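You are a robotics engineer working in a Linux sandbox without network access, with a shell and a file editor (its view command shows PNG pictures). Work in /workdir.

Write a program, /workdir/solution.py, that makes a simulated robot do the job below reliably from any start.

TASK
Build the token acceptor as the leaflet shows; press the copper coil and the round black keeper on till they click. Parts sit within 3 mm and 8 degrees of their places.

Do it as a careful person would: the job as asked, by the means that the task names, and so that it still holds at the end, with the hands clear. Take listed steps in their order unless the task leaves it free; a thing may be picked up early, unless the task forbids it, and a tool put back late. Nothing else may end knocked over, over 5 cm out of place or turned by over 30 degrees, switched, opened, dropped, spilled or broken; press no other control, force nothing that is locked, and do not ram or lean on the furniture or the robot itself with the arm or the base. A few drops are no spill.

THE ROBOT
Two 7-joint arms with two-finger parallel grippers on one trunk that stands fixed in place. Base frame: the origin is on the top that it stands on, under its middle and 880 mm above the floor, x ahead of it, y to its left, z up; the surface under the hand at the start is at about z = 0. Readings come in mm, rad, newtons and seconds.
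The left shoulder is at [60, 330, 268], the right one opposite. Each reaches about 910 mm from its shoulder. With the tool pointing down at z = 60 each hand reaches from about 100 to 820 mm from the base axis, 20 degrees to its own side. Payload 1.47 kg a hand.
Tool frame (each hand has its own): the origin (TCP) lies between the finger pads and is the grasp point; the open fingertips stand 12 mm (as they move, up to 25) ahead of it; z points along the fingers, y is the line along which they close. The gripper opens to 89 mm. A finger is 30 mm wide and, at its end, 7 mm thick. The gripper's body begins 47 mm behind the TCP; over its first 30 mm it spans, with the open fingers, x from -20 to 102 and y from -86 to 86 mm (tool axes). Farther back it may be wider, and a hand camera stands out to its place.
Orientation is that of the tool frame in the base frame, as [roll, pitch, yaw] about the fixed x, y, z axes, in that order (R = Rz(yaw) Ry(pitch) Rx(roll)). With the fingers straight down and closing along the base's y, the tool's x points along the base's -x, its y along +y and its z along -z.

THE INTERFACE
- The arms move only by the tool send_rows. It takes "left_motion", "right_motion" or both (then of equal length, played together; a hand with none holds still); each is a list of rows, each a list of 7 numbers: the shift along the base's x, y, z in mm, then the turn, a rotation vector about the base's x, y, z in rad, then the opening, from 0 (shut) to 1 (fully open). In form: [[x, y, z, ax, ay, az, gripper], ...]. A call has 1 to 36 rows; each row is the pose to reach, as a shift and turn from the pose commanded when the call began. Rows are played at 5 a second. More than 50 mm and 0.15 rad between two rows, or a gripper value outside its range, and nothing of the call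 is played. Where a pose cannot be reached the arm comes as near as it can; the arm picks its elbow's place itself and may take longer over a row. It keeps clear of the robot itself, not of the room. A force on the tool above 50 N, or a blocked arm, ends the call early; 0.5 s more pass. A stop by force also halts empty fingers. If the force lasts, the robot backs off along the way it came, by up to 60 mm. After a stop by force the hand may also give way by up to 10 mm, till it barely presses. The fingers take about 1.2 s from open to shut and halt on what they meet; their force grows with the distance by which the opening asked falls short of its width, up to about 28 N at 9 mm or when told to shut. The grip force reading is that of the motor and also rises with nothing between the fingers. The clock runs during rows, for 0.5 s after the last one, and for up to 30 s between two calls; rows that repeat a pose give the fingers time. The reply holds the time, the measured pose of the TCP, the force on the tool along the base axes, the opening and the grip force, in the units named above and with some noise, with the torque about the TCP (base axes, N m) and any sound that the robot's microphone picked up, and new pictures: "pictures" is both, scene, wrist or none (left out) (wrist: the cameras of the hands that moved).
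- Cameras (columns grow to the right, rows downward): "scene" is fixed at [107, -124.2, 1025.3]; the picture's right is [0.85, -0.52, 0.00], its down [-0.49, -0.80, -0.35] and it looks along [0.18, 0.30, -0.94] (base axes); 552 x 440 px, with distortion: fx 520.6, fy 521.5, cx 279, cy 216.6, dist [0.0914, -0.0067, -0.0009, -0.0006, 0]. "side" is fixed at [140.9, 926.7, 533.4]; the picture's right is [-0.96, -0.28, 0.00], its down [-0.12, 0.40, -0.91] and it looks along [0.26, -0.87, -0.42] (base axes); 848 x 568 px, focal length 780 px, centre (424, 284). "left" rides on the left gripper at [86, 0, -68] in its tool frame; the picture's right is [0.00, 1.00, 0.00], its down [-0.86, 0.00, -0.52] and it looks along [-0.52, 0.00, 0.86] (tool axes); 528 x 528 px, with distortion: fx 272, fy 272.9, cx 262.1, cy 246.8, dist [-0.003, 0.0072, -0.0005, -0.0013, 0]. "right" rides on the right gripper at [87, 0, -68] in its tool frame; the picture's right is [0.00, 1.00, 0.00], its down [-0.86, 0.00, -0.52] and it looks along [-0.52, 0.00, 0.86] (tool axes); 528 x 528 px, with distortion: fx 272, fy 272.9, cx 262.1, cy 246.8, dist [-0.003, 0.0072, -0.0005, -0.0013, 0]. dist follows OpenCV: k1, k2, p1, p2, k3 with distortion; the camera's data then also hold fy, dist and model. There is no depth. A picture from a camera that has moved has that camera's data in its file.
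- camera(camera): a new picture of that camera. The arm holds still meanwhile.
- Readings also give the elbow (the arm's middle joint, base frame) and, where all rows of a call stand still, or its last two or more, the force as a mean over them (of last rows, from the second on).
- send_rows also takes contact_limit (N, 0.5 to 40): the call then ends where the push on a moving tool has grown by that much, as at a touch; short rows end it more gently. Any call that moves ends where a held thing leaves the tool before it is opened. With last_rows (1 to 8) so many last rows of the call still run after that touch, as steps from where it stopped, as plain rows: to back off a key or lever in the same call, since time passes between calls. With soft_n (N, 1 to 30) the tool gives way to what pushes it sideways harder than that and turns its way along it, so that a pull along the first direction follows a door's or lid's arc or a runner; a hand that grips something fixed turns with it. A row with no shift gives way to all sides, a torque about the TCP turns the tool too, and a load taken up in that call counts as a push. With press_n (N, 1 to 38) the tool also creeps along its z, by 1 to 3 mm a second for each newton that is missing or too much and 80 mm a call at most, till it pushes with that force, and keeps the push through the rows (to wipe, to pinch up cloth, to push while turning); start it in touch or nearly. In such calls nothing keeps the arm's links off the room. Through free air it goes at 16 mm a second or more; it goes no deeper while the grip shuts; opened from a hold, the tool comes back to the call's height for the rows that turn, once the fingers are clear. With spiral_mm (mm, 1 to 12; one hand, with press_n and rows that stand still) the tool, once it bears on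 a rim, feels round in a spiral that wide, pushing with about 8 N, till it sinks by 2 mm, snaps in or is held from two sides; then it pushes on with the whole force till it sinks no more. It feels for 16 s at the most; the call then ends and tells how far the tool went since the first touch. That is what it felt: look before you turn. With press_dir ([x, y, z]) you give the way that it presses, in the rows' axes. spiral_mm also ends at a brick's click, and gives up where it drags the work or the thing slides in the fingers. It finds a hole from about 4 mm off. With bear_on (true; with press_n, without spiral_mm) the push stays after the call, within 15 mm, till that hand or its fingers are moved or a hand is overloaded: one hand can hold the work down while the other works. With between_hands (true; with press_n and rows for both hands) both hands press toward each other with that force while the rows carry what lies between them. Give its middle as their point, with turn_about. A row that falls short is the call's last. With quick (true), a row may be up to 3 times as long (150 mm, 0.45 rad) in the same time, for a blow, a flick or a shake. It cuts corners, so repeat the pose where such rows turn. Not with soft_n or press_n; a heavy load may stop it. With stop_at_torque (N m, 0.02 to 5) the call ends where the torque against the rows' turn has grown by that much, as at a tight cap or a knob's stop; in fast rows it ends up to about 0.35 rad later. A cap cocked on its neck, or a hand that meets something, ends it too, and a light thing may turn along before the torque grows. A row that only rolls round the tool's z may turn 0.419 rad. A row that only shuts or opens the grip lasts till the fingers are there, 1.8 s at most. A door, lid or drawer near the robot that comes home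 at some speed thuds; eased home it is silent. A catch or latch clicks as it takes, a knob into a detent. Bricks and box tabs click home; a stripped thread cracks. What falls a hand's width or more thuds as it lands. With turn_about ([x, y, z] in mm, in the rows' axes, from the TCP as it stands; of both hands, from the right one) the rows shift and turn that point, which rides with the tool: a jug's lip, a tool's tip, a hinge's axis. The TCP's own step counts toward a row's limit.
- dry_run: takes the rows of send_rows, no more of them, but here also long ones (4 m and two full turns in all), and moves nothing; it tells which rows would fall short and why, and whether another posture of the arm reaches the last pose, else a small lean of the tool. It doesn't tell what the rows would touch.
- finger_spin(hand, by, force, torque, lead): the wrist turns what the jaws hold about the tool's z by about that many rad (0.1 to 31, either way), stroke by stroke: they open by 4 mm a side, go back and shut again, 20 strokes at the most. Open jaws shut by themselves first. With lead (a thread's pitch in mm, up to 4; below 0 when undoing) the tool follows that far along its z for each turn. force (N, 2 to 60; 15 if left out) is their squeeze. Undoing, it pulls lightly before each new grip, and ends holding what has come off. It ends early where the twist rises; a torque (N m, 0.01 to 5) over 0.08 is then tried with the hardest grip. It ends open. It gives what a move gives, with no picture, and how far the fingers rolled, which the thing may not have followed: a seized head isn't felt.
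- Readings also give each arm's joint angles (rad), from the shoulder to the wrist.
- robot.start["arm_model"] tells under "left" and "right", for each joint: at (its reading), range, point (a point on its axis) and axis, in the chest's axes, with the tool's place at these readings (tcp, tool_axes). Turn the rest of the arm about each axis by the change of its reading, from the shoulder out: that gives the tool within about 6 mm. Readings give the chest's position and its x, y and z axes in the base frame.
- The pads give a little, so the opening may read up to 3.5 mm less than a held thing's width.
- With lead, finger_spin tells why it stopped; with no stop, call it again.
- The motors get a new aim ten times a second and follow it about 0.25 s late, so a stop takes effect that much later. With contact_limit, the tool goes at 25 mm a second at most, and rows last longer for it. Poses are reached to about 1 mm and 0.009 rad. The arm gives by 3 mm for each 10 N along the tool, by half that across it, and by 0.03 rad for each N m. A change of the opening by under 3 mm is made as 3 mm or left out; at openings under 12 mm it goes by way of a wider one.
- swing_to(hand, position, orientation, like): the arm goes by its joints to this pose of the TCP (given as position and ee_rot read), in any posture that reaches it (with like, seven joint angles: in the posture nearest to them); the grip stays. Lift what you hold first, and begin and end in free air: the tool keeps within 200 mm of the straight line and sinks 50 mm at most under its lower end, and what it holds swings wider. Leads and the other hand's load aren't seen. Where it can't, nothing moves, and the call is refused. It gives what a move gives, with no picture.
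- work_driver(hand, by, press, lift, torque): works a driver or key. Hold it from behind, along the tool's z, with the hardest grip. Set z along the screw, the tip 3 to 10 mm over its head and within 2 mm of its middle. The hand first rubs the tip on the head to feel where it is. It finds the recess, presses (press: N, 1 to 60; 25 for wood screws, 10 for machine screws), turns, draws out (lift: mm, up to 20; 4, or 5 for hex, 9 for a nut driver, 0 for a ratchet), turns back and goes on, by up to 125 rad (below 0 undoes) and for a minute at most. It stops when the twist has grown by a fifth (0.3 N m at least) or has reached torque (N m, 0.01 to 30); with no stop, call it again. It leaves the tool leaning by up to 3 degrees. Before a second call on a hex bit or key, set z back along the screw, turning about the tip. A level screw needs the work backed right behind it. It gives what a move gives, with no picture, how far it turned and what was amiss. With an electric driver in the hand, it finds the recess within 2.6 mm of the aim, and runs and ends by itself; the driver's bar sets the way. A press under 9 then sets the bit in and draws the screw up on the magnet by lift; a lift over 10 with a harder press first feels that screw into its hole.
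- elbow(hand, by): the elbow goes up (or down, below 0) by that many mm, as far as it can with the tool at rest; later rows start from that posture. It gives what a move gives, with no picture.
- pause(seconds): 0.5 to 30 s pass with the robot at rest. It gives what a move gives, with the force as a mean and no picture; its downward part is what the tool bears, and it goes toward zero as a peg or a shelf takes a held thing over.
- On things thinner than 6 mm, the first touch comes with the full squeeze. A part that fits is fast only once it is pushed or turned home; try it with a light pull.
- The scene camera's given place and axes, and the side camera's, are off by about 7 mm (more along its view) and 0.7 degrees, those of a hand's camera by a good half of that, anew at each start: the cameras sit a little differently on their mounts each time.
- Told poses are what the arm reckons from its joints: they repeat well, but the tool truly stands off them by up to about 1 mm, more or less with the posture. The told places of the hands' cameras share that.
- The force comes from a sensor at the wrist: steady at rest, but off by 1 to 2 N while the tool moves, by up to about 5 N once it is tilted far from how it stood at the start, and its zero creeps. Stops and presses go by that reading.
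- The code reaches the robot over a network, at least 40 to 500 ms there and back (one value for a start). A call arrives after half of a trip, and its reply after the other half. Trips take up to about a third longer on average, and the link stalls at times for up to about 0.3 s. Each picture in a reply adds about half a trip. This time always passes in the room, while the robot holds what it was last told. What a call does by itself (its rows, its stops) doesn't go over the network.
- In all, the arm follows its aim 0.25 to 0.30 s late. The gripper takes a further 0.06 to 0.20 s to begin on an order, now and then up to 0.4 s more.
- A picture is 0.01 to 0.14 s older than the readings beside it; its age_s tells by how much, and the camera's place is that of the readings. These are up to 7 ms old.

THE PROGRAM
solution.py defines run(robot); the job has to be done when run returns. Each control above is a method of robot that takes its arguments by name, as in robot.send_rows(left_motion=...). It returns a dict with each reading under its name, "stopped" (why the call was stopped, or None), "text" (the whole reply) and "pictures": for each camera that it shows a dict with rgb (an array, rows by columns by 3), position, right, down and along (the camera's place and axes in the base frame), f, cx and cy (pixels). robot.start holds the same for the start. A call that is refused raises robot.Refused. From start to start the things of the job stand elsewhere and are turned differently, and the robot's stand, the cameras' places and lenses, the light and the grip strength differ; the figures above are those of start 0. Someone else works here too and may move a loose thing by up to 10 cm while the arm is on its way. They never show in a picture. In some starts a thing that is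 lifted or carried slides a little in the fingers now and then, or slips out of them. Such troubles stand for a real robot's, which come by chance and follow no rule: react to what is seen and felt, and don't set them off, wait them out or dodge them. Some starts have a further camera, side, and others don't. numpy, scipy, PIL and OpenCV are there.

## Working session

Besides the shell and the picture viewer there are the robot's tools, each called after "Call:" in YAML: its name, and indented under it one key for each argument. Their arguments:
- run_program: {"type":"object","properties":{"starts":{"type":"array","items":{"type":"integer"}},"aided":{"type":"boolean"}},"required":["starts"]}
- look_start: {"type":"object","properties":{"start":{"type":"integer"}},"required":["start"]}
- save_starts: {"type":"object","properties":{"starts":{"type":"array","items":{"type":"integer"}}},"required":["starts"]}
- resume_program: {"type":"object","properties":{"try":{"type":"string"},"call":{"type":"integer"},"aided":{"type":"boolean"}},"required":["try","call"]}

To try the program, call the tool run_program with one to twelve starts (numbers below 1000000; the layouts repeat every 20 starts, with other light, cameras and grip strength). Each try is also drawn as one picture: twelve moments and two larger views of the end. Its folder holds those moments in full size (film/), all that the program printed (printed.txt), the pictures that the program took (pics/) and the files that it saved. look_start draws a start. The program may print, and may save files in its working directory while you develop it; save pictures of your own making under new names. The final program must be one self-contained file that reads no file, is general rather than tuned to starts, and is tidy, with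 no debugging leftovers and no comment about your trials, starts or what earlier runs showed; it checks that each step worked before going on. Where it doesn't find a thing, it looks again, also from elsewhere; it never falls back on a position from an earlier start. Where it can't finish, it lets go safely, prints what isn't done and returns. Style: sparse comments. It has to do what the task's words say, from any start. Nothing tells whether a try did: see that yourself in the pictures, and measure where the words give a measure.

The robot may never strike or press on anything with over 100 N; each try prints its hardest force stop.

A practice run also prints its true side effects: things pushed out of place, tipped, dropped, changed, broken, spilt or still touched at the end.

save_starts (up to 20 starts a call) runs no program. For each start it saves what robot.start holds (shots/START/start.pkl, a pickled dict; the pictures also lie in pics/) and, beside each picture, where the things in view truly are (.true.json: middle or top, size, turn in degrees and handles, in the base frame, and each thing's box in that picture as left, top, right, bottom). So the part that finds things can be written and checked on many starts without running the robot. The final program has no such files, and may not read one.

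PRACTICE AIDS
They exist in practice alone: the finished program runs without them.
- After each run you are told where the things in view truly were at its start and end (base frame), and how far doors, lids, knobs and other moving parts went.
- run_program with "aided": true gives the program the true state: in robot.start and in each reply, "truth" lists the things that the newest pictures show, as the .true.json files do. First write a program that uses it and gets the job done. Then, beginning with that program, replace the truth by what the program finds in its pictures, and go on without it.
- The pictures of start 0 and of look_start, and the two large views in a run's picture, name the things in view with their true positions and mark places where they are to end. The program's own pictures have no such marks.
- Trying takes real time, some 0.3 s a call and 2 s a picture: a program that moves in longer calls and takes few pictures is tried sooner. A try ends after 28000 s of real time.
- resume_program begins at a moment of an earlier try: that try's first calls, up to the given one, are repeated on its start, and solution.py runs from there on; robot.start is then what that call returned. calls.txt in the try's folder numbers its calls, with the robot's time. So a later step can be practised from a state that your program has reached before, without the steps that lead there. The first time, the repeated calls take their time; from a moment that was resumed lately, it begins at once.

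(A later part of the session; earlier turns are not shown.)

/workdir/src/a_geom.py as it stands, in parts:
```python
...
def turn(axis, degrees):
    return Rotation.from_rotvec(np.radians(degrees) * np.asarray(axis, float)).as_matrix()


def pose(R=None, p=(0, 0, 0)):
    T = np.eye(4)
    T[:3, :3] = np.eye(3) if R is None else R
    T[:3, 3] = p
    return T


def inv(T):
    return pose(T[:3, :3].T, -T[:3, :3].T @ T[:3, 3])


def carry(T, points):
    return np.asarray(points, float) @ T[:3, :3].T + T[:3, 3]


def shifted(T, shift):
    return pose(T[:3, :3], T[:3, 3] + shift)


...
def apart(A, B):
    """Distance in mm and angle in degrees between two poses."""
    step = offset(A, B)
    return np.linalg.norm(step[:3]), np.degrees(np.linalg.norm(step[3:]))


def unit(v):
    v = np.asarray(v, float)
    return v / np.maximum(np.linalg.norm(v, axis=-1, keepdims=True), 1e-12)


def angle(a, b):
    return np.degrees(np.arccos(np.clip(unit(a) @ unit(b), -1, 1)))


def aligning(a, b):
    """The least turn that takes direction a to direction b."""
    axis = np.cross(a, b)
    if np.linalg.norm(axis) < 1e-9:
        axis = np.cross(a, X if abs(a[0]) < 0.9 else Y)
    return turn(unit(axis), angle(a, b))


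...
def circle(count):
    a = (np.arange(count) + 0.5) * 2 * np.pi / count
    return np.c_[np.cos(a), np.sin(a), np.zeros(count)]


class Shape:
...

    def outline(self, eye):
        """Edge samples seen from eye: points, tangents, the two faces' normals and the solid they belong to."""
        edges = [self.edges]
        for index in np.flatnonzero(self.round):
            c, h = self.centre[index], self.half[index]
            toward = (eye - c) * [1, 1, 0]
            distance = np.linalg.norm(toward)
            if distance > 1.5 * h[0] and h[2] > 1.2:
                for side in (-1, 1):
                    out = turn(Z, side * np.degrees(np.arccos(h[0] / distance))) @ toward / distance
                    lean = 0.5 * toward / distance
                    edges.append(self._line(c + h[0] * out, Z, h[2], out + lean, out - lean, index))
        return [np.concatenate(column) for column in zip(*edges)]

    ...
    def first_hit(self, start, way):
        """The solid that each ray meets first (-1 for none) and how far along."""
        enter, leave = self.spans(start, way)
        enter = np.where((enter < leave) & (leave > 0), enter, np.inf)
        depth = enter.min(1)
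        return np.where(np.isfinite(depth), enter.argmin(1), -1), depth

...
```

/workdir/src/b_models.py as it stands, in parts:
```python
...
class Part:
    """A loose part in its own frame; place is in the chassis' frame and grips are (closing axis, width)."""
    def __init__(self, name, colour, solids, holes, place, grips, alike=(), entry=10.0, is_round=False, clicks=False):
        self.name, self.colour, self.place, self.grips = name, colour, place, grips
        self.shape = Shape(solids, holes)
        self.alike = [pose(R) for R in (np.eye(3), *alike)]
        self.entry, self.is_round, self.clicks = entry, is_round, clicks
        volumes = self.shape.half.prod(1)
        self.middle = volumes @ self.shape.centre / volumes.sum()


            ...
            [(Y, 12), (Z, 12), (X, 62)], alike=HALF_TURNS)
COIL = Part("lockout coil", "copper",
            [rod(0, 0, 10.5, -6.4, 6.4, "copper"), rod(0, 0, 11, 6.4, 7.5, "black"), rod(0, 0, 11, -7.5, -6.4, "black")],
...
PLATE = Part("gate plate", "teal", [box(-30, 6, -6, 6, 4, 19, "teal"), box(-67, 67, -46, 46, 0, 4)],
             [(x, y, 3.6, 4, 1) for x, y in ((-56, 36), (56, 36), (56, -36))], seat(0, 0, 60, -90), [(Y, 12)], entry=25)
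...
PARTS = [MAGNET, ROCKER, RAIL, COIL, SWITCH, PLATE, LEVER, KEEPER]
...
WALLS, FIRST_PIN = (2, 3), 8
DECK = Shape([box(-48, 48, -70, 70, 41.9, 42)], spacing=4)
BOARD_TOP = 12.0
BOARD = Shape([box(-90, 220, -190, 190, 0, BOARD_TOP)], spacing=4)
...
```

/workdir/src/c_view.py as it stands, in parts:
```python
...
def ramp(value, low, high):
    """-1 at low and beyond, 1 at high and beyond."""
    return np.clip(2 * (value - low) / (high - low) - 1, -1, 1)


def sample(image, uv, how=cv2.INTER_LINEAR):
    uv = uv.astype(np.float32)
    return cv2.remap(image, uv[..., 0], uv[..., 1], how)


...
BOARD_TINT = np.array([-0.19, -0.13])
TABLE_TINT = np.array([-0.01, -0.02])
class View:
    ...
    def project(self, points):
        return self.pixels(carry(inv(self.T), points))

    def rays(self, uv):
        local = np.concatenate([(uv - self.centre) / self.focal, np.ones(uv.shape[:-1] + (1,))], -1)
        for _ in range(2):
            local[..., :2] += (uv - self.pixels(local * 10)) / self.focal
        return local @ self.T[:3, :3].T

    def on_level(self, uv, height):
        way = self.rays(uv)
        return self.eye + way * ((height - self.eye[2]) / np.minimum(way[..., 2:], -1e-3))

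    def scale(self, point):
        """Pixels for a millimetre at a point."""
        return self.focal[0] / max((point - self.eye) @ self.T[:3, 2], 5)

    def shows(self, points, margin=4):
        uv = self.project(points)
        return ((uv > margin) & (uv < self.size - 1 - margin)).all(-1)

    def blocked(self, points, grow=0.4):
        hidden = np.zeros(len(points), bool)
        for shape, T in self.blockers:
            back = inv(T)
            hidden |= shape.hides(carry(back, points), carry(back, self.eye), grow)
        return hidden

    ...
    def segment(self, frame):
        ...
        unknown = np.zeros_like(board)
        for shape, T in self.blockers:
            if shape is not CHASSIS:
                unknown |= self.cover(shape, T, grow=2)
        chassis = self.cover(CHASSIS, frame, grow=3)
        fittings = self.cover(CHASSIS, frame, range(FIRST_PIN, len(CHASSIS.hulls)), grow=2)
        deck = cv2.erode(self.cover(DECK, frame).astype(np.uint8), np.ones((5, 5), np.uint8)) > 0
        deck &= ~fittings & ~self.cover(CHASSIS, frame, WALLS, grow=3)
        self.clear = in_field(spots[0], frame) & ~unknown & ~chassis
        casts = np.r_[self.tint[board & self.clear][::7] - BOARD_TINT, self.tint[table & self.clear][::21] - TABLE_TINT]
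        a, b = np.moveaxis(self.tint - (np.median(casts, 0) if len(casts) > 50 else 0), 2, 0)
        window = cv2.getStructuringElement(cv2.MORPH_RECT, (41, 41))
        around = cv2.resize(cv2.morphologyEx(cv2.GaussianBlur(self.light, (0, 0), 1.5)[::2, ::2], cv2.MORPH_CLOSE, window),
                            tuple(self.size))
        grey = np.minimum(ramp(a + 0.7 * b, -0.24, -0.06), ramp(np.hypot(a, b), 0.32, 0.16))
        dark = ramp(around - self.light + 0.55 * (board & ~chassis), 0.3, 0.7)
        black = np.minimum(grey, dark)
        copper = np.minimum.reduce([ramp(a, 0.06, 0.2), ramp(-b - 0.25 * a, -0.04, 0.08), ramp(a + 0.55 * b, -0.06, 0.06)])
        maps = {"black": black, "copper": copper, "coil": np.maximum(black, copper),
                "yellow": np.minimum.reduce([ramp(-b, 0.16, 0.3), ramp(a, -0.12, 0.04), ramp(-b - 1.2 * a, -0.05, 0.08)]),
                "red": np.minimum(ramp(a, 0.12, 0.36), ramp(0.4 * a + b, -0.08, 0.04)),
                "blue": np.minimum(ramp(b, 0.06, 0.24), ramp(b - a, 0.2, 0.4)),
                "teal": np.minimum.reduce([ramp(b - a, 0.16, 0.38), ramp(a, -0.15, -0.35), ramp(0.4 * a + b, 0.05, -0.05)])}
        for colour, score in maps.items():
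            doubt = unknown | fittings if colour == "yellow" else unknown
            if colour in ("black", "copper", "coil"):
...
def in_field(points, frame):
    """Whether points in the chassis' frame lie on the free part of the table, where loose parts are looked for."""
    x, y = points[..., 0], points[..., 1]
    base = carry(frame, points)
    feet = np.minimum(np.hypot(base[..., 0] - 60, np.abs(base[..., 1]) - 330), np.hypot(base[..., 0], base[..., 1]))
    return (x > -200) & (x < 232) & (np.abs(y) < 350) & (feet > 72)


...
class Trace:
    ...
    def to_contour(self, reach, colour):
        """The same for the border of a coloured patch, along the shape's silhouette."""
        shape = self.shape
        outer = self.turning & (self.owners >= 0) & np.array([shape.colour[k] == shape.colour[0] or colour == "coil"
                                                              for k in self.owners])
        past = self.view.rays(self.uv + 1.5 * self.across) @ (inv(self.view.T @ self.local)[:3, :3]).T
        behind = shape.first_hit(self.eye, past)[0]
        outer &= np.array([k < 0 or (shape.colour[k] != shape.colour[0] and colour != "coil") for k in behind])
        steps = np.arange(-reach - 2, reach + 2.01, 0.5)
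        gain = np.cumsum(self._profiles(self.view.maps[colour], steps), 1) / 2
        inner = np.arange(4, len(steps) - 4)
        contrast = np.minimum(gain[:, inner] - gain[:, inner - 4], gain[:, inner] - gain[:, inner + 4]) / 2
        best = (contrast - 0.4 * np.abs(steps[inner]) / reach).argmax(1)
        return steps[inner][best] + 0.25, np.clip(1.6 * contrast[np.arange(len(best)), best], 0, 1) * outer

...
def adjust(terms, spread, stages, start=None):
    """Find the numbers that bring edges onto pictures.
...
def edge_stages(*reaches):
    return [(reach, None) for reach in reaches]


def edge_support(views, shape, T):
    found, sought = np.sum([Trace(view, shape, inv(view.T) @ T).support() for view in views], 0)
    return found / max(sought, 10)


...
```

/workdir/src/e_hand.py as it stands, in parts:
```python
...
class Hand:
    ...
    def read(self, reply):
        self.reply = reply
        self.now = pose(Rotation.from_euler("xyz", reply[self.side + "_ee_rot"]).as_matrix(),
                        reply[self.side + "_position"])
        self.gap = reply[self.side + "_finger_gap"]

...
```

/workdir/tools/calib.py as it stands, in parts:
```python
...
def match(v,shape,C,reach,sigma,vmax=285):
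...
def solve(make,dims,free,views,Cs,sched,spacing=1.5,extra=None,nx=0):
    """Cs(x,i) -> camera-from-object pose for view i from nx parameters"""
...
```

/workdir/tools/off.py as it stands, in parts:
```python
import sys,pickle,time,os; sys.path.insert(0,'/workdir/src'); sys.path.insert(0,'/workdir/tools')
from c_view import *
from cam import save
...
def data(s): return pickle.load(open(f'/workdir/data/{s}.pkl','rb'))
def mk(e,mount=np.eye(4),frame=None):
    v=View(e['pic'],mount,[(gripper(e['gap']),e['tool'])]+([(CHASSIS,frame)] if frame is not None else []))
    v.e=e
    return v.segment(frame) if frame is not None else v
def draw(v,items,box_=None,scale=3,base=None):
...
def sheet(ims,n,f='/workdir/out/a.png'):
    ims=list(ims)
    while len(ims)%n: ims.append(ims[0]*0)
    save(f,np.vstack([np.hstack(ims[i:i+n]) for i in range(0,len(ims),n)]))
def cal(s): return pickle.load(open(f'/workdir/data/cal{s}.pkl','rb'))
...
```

View /workdir/out/a.png

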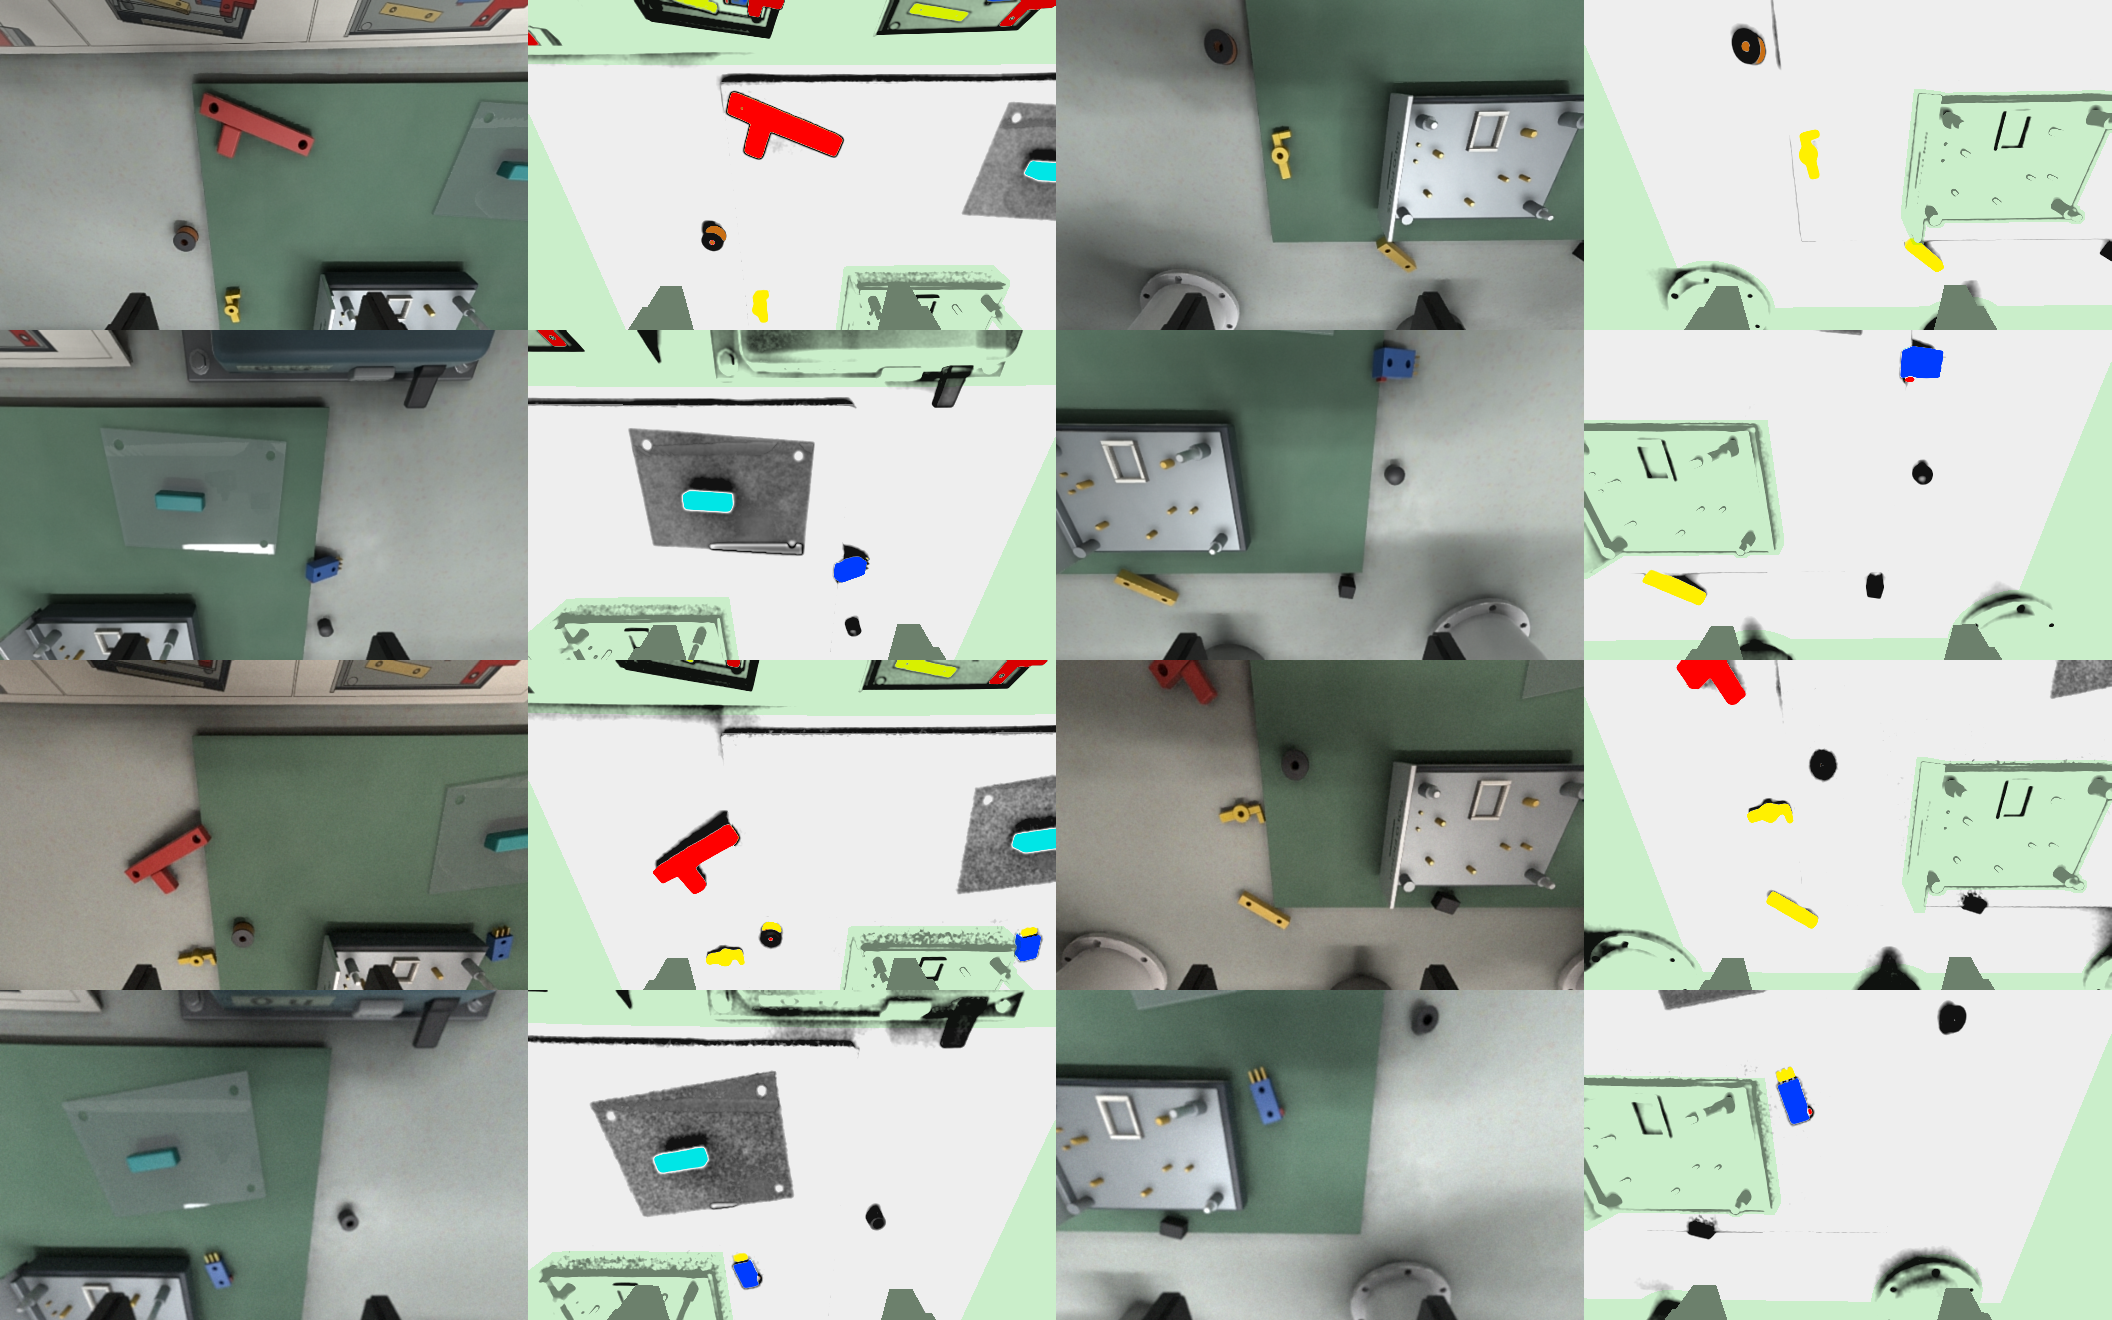

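```bash
cd /workdir && python3 - <<'EOF'
s=open('/workdir/src/c_view.py').read()
s=s.replace('''        copper = np.minimum.reduce([ramp(a, 0.06, 0.2), ramp(-b - 0.25 * a, -0.04, 0.08), ramp(a + 0.55 * b, -0.06, 0.06)])''','''        copper = np.minimum.reduce([ramp(a, 0.02, 0.16), ramp(-b - 0.25 * a, -0.04, 0.08), ramp(a + 0.4 * b, -0.08, 0.04)])''')
s=s.replace("self.clear = in_field(spots[0], frame) & ~unknown & ~chassis\n        casts = np.r_[self.tint[board & self.clear][::7] - BOARD_TINT, self.tint[table & self.clear][::21] - TABLE_TINT]",
"bare = in_field(spots[0], frame) & ~unknown & ~chassis\n        self.clear = bare | chassis & ~unknown\n        casts = np.r_[self.tint[board & bare][::7] - BOARD_TINT, self.tint[table & bare][::21] - TABLE_TINT]")
s=s.replace('''        shape = self.shape
        outer = self.turning & (self.owners >= 0) & np.array([shape.colour[k] == shape.colour[0] or colour == "coil"
                                                              for k in self.owners])
        past = self.view.rays(self.uv + 1.5 * self.across) @ (inv(self.view.T @ self.local)[:3, :3]).T
        behind = shape.first_hit(self.eye, past)[0]
        outer &= np.array([k < 0 or (shape.colour[k] != shape.colour[0] and colour != "coil") for k in behind])
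''','''        patch = np.r_[self.shape.painted(colour), False]
        past = self.view.rays(self.uv + 1.5 * self.across) @ (self.view.T @ self.local)[:3, :3]
        outer = self.turning & patch[self.owners] & ~patch[self.shape.first_hit(self.eye, past)[0]]
''')
open('/workdir/src/c_view.py','w').write(s)
s=open('/workdir/src/a_geom.py').read()
s=s.replace('''    def outline(self, eye):''','''    def painted(self, colour):
        return np.array([own in (("black", "copper") if colour == "coil" else (colour,)) for own in self.colour])

    def outline(self, eye):''')
open('/workdir/src/a_geom.py','w').write(s)
s=open('/workdir/src/b_models.py').read()
s=s.replace('Part("lockout coil", "copper",','Part("lockout coil", "coil",')
s=s.replace('''        volumes = self.shape.half.prod(1)
        self.middle = volumes @ self.shape.centre / volumes.sum()
''','''        self.patch = np.flatnonzero(self.shape.painted(colour))
        volumes = self.shape.half[self.patch].prod(1)
        self.middle = volumes @ self.shape.centre[self.patch] / volumes.sum()
        self.area = (8 * volumes.sum()) ** (2 / 3)

    def centre(self, T):
        return carry(T, self.middle)

    def nearest(self, T, other):
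        """Of the poses in which the part looks as it does in T, the one nearest to other."""
        poses = [T @ twin for twin in self.alike]
        if self.is_round:
            poses = [pose(aligning(other[:3, 2], P[:3, 2]) @ other[:3, :3], P[:3, 3]) for P in poses]
        return min(poses, key=lambda P: apart(P, other)[1])
''')
open('/workdir/src/b_models.py','w').write(s)
EOF
cat > src/d_find.py <<'EOF'
from c_view import *


# ---------------------------------------------------------------- finding the parts

def ground(points, frame):
    """The height of what lies under points: the deck, the board or the table."""
    local = carry(inv(frame), points)[..., :2]
    within = [(np.abs(local - shape.centre[0, :2]) < shape.half[0, :2]).all(-1) for shape in (DECK, BOARD)]
    return np.select(within, [DECK_TOP, BOARD_TOP], 0.0)


def patches(part, views, frame):
    """Places where the views show a patch of about the part's colour and size."""
    groups = []
    for view in views:
        mask = cv2.morphologyEx(((view.maps[part.colour] > 0.45) & view.clear).astype(np.uint8), cv2.MORPH_OPEN,
                                np.ones((5, 5), np.uint8))
        _, _, boxes, middles = cv2.connectedComponentsWithStats(mask)
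        for area, uv in zip(boxes[1:, cv2.CC_STAT_AREA], middles[1:]):
            for level in (DECK_TOP, BOARD_TOP, 0):
                point = view.on_level(uv, level + (11 if part is PLATE else 7))
                if ground(point, frame) >= level:
                    break
            if 0.35 < area / view.scale(point) ** 2 / part.area < 6:
                group = next((g for g in groups if np.linalg.norm((g[0] - point)[:2]) < 14), None)
                groups.append([point]) if group is None else group.append(point)
    return [np.median(group, 0) for group in sorted(groups, key=len, reverse=True)]


def resting_turns(part, point, frame):
    """The ways that a part may lie at a point, each with the number of the face that it lies on."""
    local = carry(inv(frame), point)
    to_rim = np.abs(np.abs(local - BOARD.centre[0]) - BOARD.half[0])[:2]
    leans = [np.eye(3)]
    if to_rim.min() < part.shape.radius + 3 and part is not PLATE:
        k = to_rim.argmin()
        outward = frame[:3, k] * np.sign(local[k] - BOARD.centre[0, k])
        leans.append(turn(np.cross(Z, outward), 24))
    turns, known = [], np.zeros((0, 3 if part.is_round else 9))
    for lean, (face, up), yaw in itertools.product(leans, enumerate([Z] if part is PLATE else [Z, -Z, Y, -Y, X, -X]),
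                                                   range(0, 360, 15)):
        R = lean @ turn(Z, yaw) @ aligning(up, Z)
        twins = np.array([(R @ twin[:3, :3])[:, 2 if part.is_round else slice(None)].ravel() for twin in part.alike])
        if not (np.abs(known - twins[0]).max(1) < 0.02).any():
            turns.append((face, R))
            known = np.r_[known, twins]
    return turns


def guesses(part, views, point, frame):
    """Poses near point whose silhouettes match the part's patch best."""
    turns = resting_turns(part, point, frame)
    hulls = [part.shape.hulls[k] - part.middle for k in part.patch]
    extent = max(np.linalg.norm(hull, axis=1).max() for hull in hulls)
    rotations = np.array([R for _, R in turns])
    scores, normal, target = np.zeros(len(turns)), np.zeros((len(turns), 3, 3)), np.zeros((len(turns), 3))
    for view in views:
        zoom = min(1.0, max(1.0, 14 / extent) / view.scale(point))
        half = int(1.25 * extent * view.scale(point) * zoom) + 4
        slack = int((7 + 0.25 * extent) * view.scale(point) * zoom) + 1
        middle = view.project(point)
        steps = np.arange(-half - slack, half + slack + 1) / zoom
        window = sample(view.maps[part.colour], np.stack(np.meshgrid(steps, steps), -1) + middle)
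        outlines = [np.round(((view.project(np.einsum("nij,pj->npi", rotations, hull) + point) - middle) * zoom + half) * 16)
                    .astype(np.int32) for hull in hulls]
        found = np.zeros((len(turns), 2))
        for n in range(len(turns)):
            inside = np.zeros((2 * half + 1,) * 2, np.uint8)
            for outline in outlines:
                cv2.fillConvexPoly(inside, cv2.convexHull(outline[n]), 1, shift=4)
            ring = cv2.dilate(inside, np.ones((5, 5), np.uint8)) - inside
            pattern = (inside / max(inside.sum(), 1) - ring / max(ring.sum(), 1)).astype(np.float32)
            _, score, _, found[n] = cv2.minMaxLoc(cv2.matchTemplate(window, pattern, cv2.TM_CCORR))
            scores[n] += score
        way = unit(view.rays(middle + (found - slack) / zoom))
        across = np.eye(3) - way[:, :, None] * way[:, None, :]
        normal += across
        target += across @ view.eye
    normal += 0.01 * np.eye(3)
    centres = np.linalg.solve(normal, (target + 0.01 * point)[..., None])[..., 0]
    chosen, faces = [], set()
    for n in np.argsort(-scores):
        face, R = turns[n]
        T = pose(R, centres[n] - R @ part.middle)
        new_face = face not in faces and scores[n] > 0.8 * scores.max()
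        if (len(chosen) < 4 or new_face) and all(apart(part.nearest(T, P), P)[1] > 20 for P in chosen):
            chosen.append(T)
            faces.add(face)
    return chosen


def refine(part, views, T, spread=(6, 6, 4, 0.25, 0.25, 0.25), axes=np.eye(3), reach=6):
    """Fit the part's pose to the views; spread is how far it may be off, along and about the given axes."""
    centre = part.centre(T)

    def moved(x):
        R = Rotation.from_rotvec(axes @ x[3:]).as_matrix()
        return pose(R @ T[:3, :3], centre + axes @ x[:3] + R @ (T[:3, 3] - centre))

    terms = [(view, part.shape, lambda x, back=inv(view.T): back @ moved(x)) for view in views]
    coarse = [(r, part.colour) for r in (reach, 0.75 * reach, 0.5 * reach) if r >= 3]
    return moved(adjust(terms, spread, coarse + edge_stages(3, 2.5, 2, 1.5)))


def colour_marks(part, view, T):
    """How well the part's patch, its trimmings and its holes show: sums and weights for each."""
    shape, marks = part.shape, np.zeros((3, 2))
    corners = view.project(carry(T, np.vstack([shape.hulls[k] for k, own in enumerate(shape.colour) if own])))
    low, high = corners.min(0) - 6, corners.max(0) + 6
    pitch = max(1.0, np.sqrt(np.prod(high - low) / 3000))
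    uv = np.stack(np.meshgrid(*(np.arange(a, b, pitch) for a, b in zip(low, high))), -1)
    eye = carry(inv(T), view.eye)
    solid = shape.first_hit(eye, view.rays(uv).reshape(-1, 3) @ T[:3, :3])[0].reshape(uv.shape[:2])
    inside = np.r_[shape.painted(part.colour), False][solid]
    if inside.sum() < 8:
        return marks
    outside = ndimage.distance_transform_edt(~inside) * pitch
    shown = sample(view.maps[part.colour], uv)
    marks[0] = (shown[inside].mean() - shown[(outside > 1.4) & (outside < 5)].mean()) / 2, 1
    for colour in set(shape.colour) - {None, part.colour, "black"}:
        trim = np.r_[shape.painted(colour), False][solid]
        weight = min(1.0, trim.sum() * pitch ** 2 / 25)
        marks[1] += (weight * sample(view.maps[colour], uv)[trim].mean(), weight) if weight else 0
    for x, y, radius, z, side in shape.holes if part is not PLATE else ():
        middle = np.array([x, y, z])
        weight = np.clip(2.5 * side * unit(eye - middle)[2] - 0.4, 0, 1)
        if weight and view.shows(carry(T, middle)) and not view.blocked(carry(T, [middle]))[0]:
            core, rim = (sample(view.light, view.project(carry(T, middle + share * radius * circle(12)))[None]).mean()
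                         for share in (0.45, 1.45))
            marks[2] += weight * ramp(rim - core, 0.0, 0.35), weight
    return marks


def likeness(part, views, T):
    """About 1 where the views show the part in pose T, and under SURE where they do not."""
    marks = sum(colour_marks(part, view, T) for view in views)
    patch, trim, holes = marks[:, 0] / np.maximum(marks[:, 1], 1)
    return 0.6 * edge_support(views, part.shape, T) + 0.45 * patch + 0.08 * trim + 0.08 * holes


SURE = 0.7


def locate(part, views, point, frame):
    """The likeliest pose of the part near point, and its likeness."""
    views = [view for view in views if view.shows(point, 10) and not view.blocked(point[None])[0]]
    views = sorted(views, key=lambda view: -view.scale(point))[:3]
    best = 0.0, None
    for T in guesses(part, views, point, frame) if views else ():
        T = refine(part, views, T)
        best = max(best, (likeness(part, views, T), T), key=lambda found: found[0])
    return best
EOF
sed -i 's/^DECK = Shape(\[box(-48, 48, -70, 70, 41.9, 42)\], spacing=4)/DECK_TOP = 42.0\nDECK = Shape([box(-48, 48, -70, 70, DECK_TOP - 0.1, DECK_TOP)], spacing=4)/' src/b_models.py
sed -i 's/from c_view import/from d_find import/' tools/off.py
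cat > tools/u3.py <<'EOF'
from off import *
res={}
for s in map(int,sys.argv[2:]):
    D=data(s); c=cal(s); ims=[]
    for part in PARTS:
        if sys.argv[1]!='all' and sys.argv[1] not in part.name: continue
        E=[e for e in D['log'] if e['tag']==part.name]; m,F=c[E[0]['side']]
        V=[mk(e,m,F) for e in E]; tr=E[-1]['truth'][part.name]
        t=time.time(); P=patches(part,V,F)
        if not P: print(s,part.name,'NO PATCH'); continue
        p=min(P,key=lambda p:np.linalg.norm(p-tr['centre']))
        sc,T=locate(part,V,p,F)
        cs=part.shape.corners; mid=carry(T,(cs.min(0)+cs.max(0))/2)
        marks=sum(colour_marks(part,v,T) for v in V); marks=marks[:,0]/np.maximum(marks[:,1],1)
        W=carry(T,np.vstack([cs,part.shape.edges[0]]))
        tilt=angle(T[:3,2],Z)
        print(s,'%-16s'%part.name,len(P),'%.2f'%sc,'e%.2f'%edge_support(V,part.shape,T),marks,'d',(mid-tr['centre']).round(1),'tilt %.1f/%d'%(tilt,tr['tilt']),'rest %.1f'%(W[:,2]-ground(W,F)).min(),'%.1fs'%(time.time()-t),flush=True)
        res[part.name]=T
        for v in V:
            u=v.project(mid); r=np.clip(part.shape.radius*1.9,25,200)
            ims.append(cv2.resize(draw(v,[(part.shape,T)],(u[0]-r,u[1]-r,u[0]+r,u[1]+r),120/r),(240,240)))
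    sheet(ims,8,f'out/fit{s}.png')
    if sys.argv[1]=='all': pickle.dump(res,open(f'data/poses{s}.pkl','wb'))
EOF
export OMP_NUM_THREADS=1 OPENBLAS_NUM_THREADS=1; python3 tools/u3.py all 6 2
```

```text
6 slug magnet      2 0.80 e0.71 [0.82 0.   0.  ] d [-0.7 -0.   1.2] tilt 88.7/90 rest 0.9 0.2s
6 weighing rocker  2 0.99 e0.83 [0.92 0.   1.  ] d [-0.3 -0.3  1. ] tilt 2.0/0 rest 0.7 0.8s
6 token rail       2 1.04 e0.88 [0.96 0.   1.  ] d [-0.7 -0.5  1.1] tilt 15.8/16 rest 1.1 0.4s
6 lockout coil     1 0.93 e0.84 [0.61 0.93 1.  ] d [-0.8  0.1 -0.2] tilt 0.8/180 rest 0.1 0.3s
6 credit switch    1 0.99 e0.85 [ 0.94 -0.23  1.  ] d [-0.8 -0.1  0.9] tilt 29.4/30 rest 0.9 0.7s
6 gate plate       1 0.82 e0.75 [0.84 0.   0.  ] d [-0.4  0.   0.5] tilt 0.3/0 rest 0.6 0.6s
6 return lever     1 0.95 e0.77 [0.91 0.   1.  ] d [-0.2 -0.7  0.2] tilt 1.1/0 rest 0.2 1.3s
6 lever keeper     3 0.78 e0.71 [0.79 0.   0.  ] d [-0.7 -0.1 -0.8] tilt 3.5/0 rest -1.2 0.2s
2 slug magnet      3 0.80 e0.77 [0.75 0.   0.  ] d [0.8 0.5 1.3] tilt 3.3/0 rest 0.7 0.2s
2 weighing rocker  1 0.92 e0.78 [0.95 0.   0.3 ] d [ 0.7 -0.1  0.8] tilt 91.3/90 rest -0.1 0.7s
2 token rail       1 0.99 e0.85 [0.89 0.   1.  ] d [0.1 0.6 0.5] tilt 20.0/20 rest 0.4 0.4s
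2 lockout coil     1 0.94 e0.74 [0.81 0.67 1.  ] d [ 0.3 -0.1  0.1] tilt 2.3/0 rest 0.2 0.4s
2 credit switch    1 1.02 e0.88 [0.85 0.32 1.  ] d [0.3 0.4 1.3] tilt 1.5/0 rest 1.0 0.7s
2 gate plate       1 0.80 e0.69 [0.85 0.   0.  ] d [0.6 0.4 0.8] tilt 0.4/0 rest 0.7 0.6s
2 return lever     1 0.94 e0.77 [0.88 0.   1.  ] d [0.2 0.2 0.4] tilt 14.2/14 rest 0.4 1.0s
2 lever keeper     6 0.75 e0.75 [0.65 0.   0.  ] d [ 0.5  0.3 -0.4] tilt 2.0/0 rest -0.6 0.2s
```

```bash
cd /workdir && export OMP_NUM_THREADS=1 OPENBLAS_NUM_THREADS=1; (python3 tools/u3.py all $(seq 0 9) > out/l0.txt 2>&1 & python3 tools/u3.py all $(seq 10 19) > out/l1.txt 2>&1; wait); cat > tools/sum3.py <<'EOF'
import re,numpy as np
np.set_printoptions(precision=2,suppress=True,linewidth=170)
R={}
for l in open('out/l0.txt').readlines()+open('out/l1.txt').readlines():
    m=re.match(r'(\d+) (\S+ \S+) +(\d+) (\S+) e(\S+) \[(.*?)\] d \[(.*?)\] tilt (\S+)/(\d+) rest (\S+)',l)
    if not m: print(l); continue
    d=np.array(m[7].split(),float); t,tt=float(m[8]),float(m[9]); dt=abs(t-tt)
    if m[2] in('slug magnet','token rail','lockout coil'): dt=min(dt,abs(180-t-tt))
    if m[2]=='slug magnet': dt=min(dt,abs(dt-90))
    R.setdefault(m[2],[]).append([float(m[4]),*d,dt,float(m[10])])
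    if abs(d).max()>1.8 or dt>4.5 or float(m[4])<0.72: print(l,end='')
for n,v in R.items():
    v=np.array(v); print(n,'min',v[:,0].min(),'mean',v.mean(0),'sd',v.std(0))
EOF
python3 tools/sum3.py; python3 -c "
import cv2,numpy as np
cv2.imwrite('out/a.png',np.vstack([cv2.imread(f'out/fit{s}.png') for s in (2,6,9)]))"
```

```text
3 slug magnet      2 0.73 e0.61 [0.8 0.  0. ] d [0.8 1.2 0.3] tilt 8.0/0 rest -1.1 0.2s
3 lever keeper     5 0.71 e0.70 [0.66 0.   0.  ] d [-0.5  1.  -1.2] tilt 6.1/0 rest -2.0 0.1s
9 gate plate       1 0.60 e0.39 [0.81 0.   0.  ] d [0.  0.1 4.1] tilt 9.5/0 rest -5.6 0.5s
10 lever keeper     5 0.77 e0.74 [0.72 0.   0.  ] d [-1.1 -0.2 -1.1] tilt 5.5/0 rest -1.8 0.2s
12 gate plate       1 0.58 e0.35 [0.83 0.   0.  ] d [0.9 1.  4.7] tilt 12.4/0 rest -11.5 0.6s
13 lever keeper     7 0.74 e0.73 [0.67 0.   0.  ] d [-0.4 -0.4 -1.3] tilt 4.6/0 rest -1.9 0.2s
14 lever keeper     2 0.86 e0.70 [0.8 0.  1. ] d [ 1.  -0.3  0.2] tilt 171.0/180 rest -0.9 0.1s
15 lockout coil     4 0.93 e0.79 [0.78 0.35 1.  ] d [ 0.7  0.4 -0.4] tilt 4.6/0 rest -0.7 0.3s
17 lever keeper     5 0.54 e0.44 [0.62 0.   0.  ] d [ 1.3 -1.6  6.1] tilt 23.5/0 rest 4.0 0.2s
18 slug magnet      1 0.71 e0.67 [0.68 0.   0.  ] d [-0.4 -0.5 -0. ] tilt 1.0/0 rest -0.2 0.2s
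slug magnet min 0.71 mean [ 0.79  0.03 -0.13  0.54  2.06  0.14] sd [0.04 0.44 0.64 0.45 1.64 0.57]
weighing rocker min 0.83 mean [ 0.96  0.05 -0.03  0.52  1.22  0.21] sd [0.05 0.54 0.49 0.29 0.6  0.39]
token rail min 0.81 mean [ 0.99 -0.04 -0.08  0.44  0.57  0.37] sd [0.06 0.48 0.49 0.39 0.56 0.46]
lockout coil min 0.77 mean [ 0.92  0.1   0.23 -0.2   2.11 -0.16] sd [0.04 0.46 0.43 0.47 1.08 0.51]
credit switch min 0.91 mean [ 0.99 -0.16  0.04  0.93  0.94  0.68] sd [0.04 0.55 0.26 0.39 0.51 0.4 ]
gate plate min 0.58 mean [ 0.77 -0.01  0.12  0.9   1.45 -0.35] sd [0.07 0.57 0.36 1.21 3.21 2.92]
return lever min 0.86 mean [ 0.93 -0.09  0.06  0.05  1.11  0.06] sd [0.03 0.52 0.62 0.4  0.78 0.47]
lever keeper min 0.54 mean [ 0.75 -0.12 -0.02 -0.42  4.42 -0.94] sd [0.06 0.61 0.55 1.55 4.71 1.22]
```

View /workdir/out/a.png

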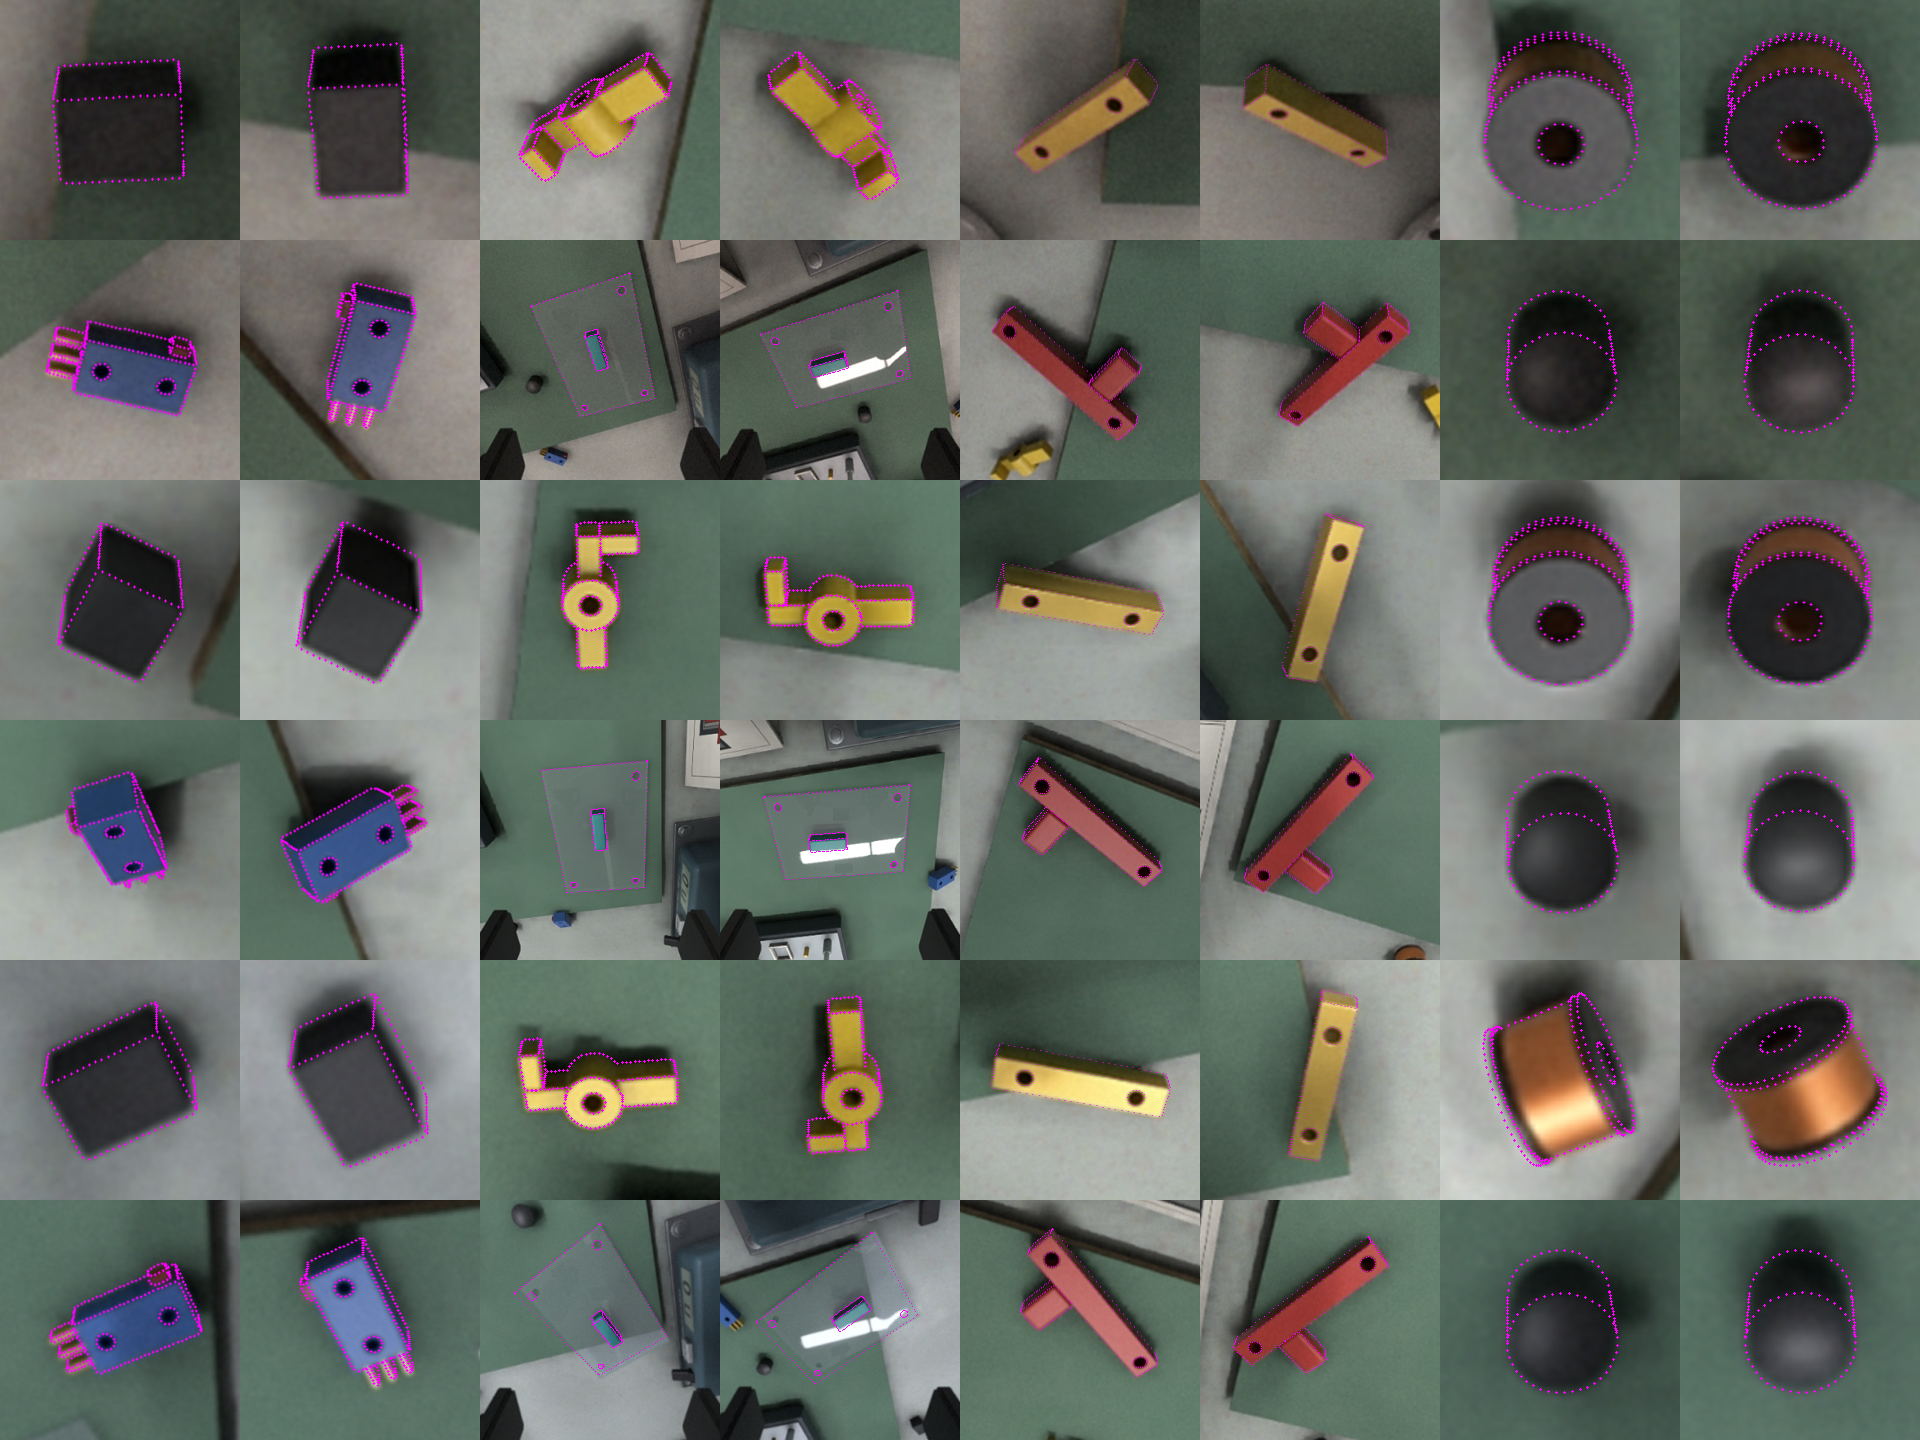

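```bash
cd /workdir && python3 - <<'EOF'
s=open('/workdir/src/d_find.py').read()
i=s.index('SURE = 0.7')
s=s[:i]+'''SURE = 0.62
LOOSE, FLAT = (6, 6, 4, 0.25, 0.25, 0.25), (6, 6, 0.5, 0.004, 0.004, 0.25)


def float_height(part, T, frame):
    """How far the part's lowest point is over what lies under it."""
    points = carry(T, part.shape.edges[0])
    return (points[:, 2] - ground(points, frame)).min()


def laid_flat(part, T, frame):
    """T tipped onto the nearest face and let down."""
    up = T[2, :3]
    face = np.round(unit(up * (np.abs(up) == np.abs(up).max())))
    if part.is_round and not face[2]:
        face = unit(up * [1, 1, 0])
    R = aligning(T[:3, :3] @ face, Z) @ T[:3, :3]
    flat = pose(R, part.centre(T) - R @ part.middle)
    bottom = carry(flat, part.shape.edges[0])[:, 2].min()
    return shifted(flat, Z * (ground(flat[:3, 3], frame) - bottom))


def locate(part, views, point, frame):
    """The likeliest pose of the part near point, and its likeness."""
    views = [view for view in views if view.shows(point, 10) and not view.blocked(point[None])[0]]
    views = sorted(views, key=lambda view: -view.scale(point))[:3]
    found = [(0.0, None)]
    for guess in guesses(part, views, point, frame) if views else ():
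        loose = refine(part, views, guess, LOOSE)
        flat = refine(part, views, laid_flat(part, guess if part is PLATE else loose, frame), FLAT)
        for T, doubt in ((loose, 0.05), (flat, 0.0)):
            doubt += 0.03 * np.clip(abs(float_height(part, T, frame)) - 2, 0, 4)
            found.append((likeness(part, views, T) - doubt, T))
    return max(found, key=lambda pair: pair[0])
'''
s=s.replace("def refine(part, views, T, spread=(6, 6, 4, 0.25, 0.25, 0.25), axes=np.eye(3), reach=6):","def refine(part, views, T, spread, axes=np.eye(3), reach=6):")
s=s.replace("coarse + edge_stages(3, 2.5, 2, 1.5)","coarse + edge_stages(*(6, 5, 4) * (part is PLATE), 3, 2.5, 2, 1.5)")
open('/workdir/src/d_find.py','w').write(s)
EOF
export OMP_NUM_THREADS=1 OPENBLAS_NUM_THREADS=1; (python3 tools/u3.py all $(seq 0 9) > out/l0.txt 2>&1 & python3 tools/u3.py all $(seq 10 19) > out/l1.txt 2>&1; wait); python3 tools/sum3.py
```

```text
3 slug magnet      2 0.71 e0.65 [0.71 0.   0.  ] d [-0.3  1.1  0.1] tilt 0.0/0 rest 0.1 0.3s
3 lever keeper     5 0.69 e0.67 [0.63 0.   0.  ] d [ 0.1  0.6 -0.4] tilt 0.0/0 rest -0.4 0.3s
17 lever keeper     5 0.60 e0.59 [0.55 0.   0.  ] d [ 0.1 -0.3 -0.4] tilt 0.0/0 rest -0.4 0.3s
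18 slug magnet      1 0.70 e0.66 [0.68 0.   0.  ] d [-0.3 -0.4  0.1] tilt 0.0/0 rest 0.1 0.3s
18 lever keeper     6 0.70 e0.69 [0.64 0.   0.  ] d [-0.1  0.2 -0.5] tilt 0.0/0 rest -0.5 0.2s
19 lever keeper     4 0.71 e0.63 [0.74 0.   0.  ] d [-0.3 -0.4 -0.4] tilt 0.0/0 rest -0.4 0.2s
slug magnet min 0.7 mean [ 0.78 -0.13 -0.1   0.29  0.01  0.27] sd [0.04 0.39 0.56 0.25 0.03 0.24]
weighing rocker min 0.78 mean [ 0.95  0.01 -0.07  0.47  0.25  0.39] sd [0.07 0.52 0.5  0.23 0.47 0.25]
token rail min 0.8 mean [ 0.96 -0.06 -0.09  0.39  0.18  0.41] sd [0.05 0.47 0.51 0.34 0.27 0.37]
lockout coil min 0.77 mean [ 0.92 -0.02  0.2  -0.3   0.    0.12] sd [0.04 0.42 0.45 0.35 0.   0.26]
credit switch min 0.88 mean [ 0.98 -0.21  0.03  0.74  0.16  0.69] sd [0.04 0.55 0.25 0.32 0.24 0.32]
gate plate min 0.74 mean [ 0.79 -0.05  0.07  0.34  0.11  0.7 ] sd [0.03 0.51 0.32 0.25 0.06 0.25]
return lever min 0.86 mean [ 0.92 -0.18  0.07 -0.01  0.08  0.4 ] sd [0.02 0.52 0.6  0.21 0.06 0.23]
lever keeper min 0.6 mean [ 0.73  0.04  0.07 -0.4   0.   -0.4 ] sd [0.04 0.37 0.35 0.2  0.   0.2 ]
```

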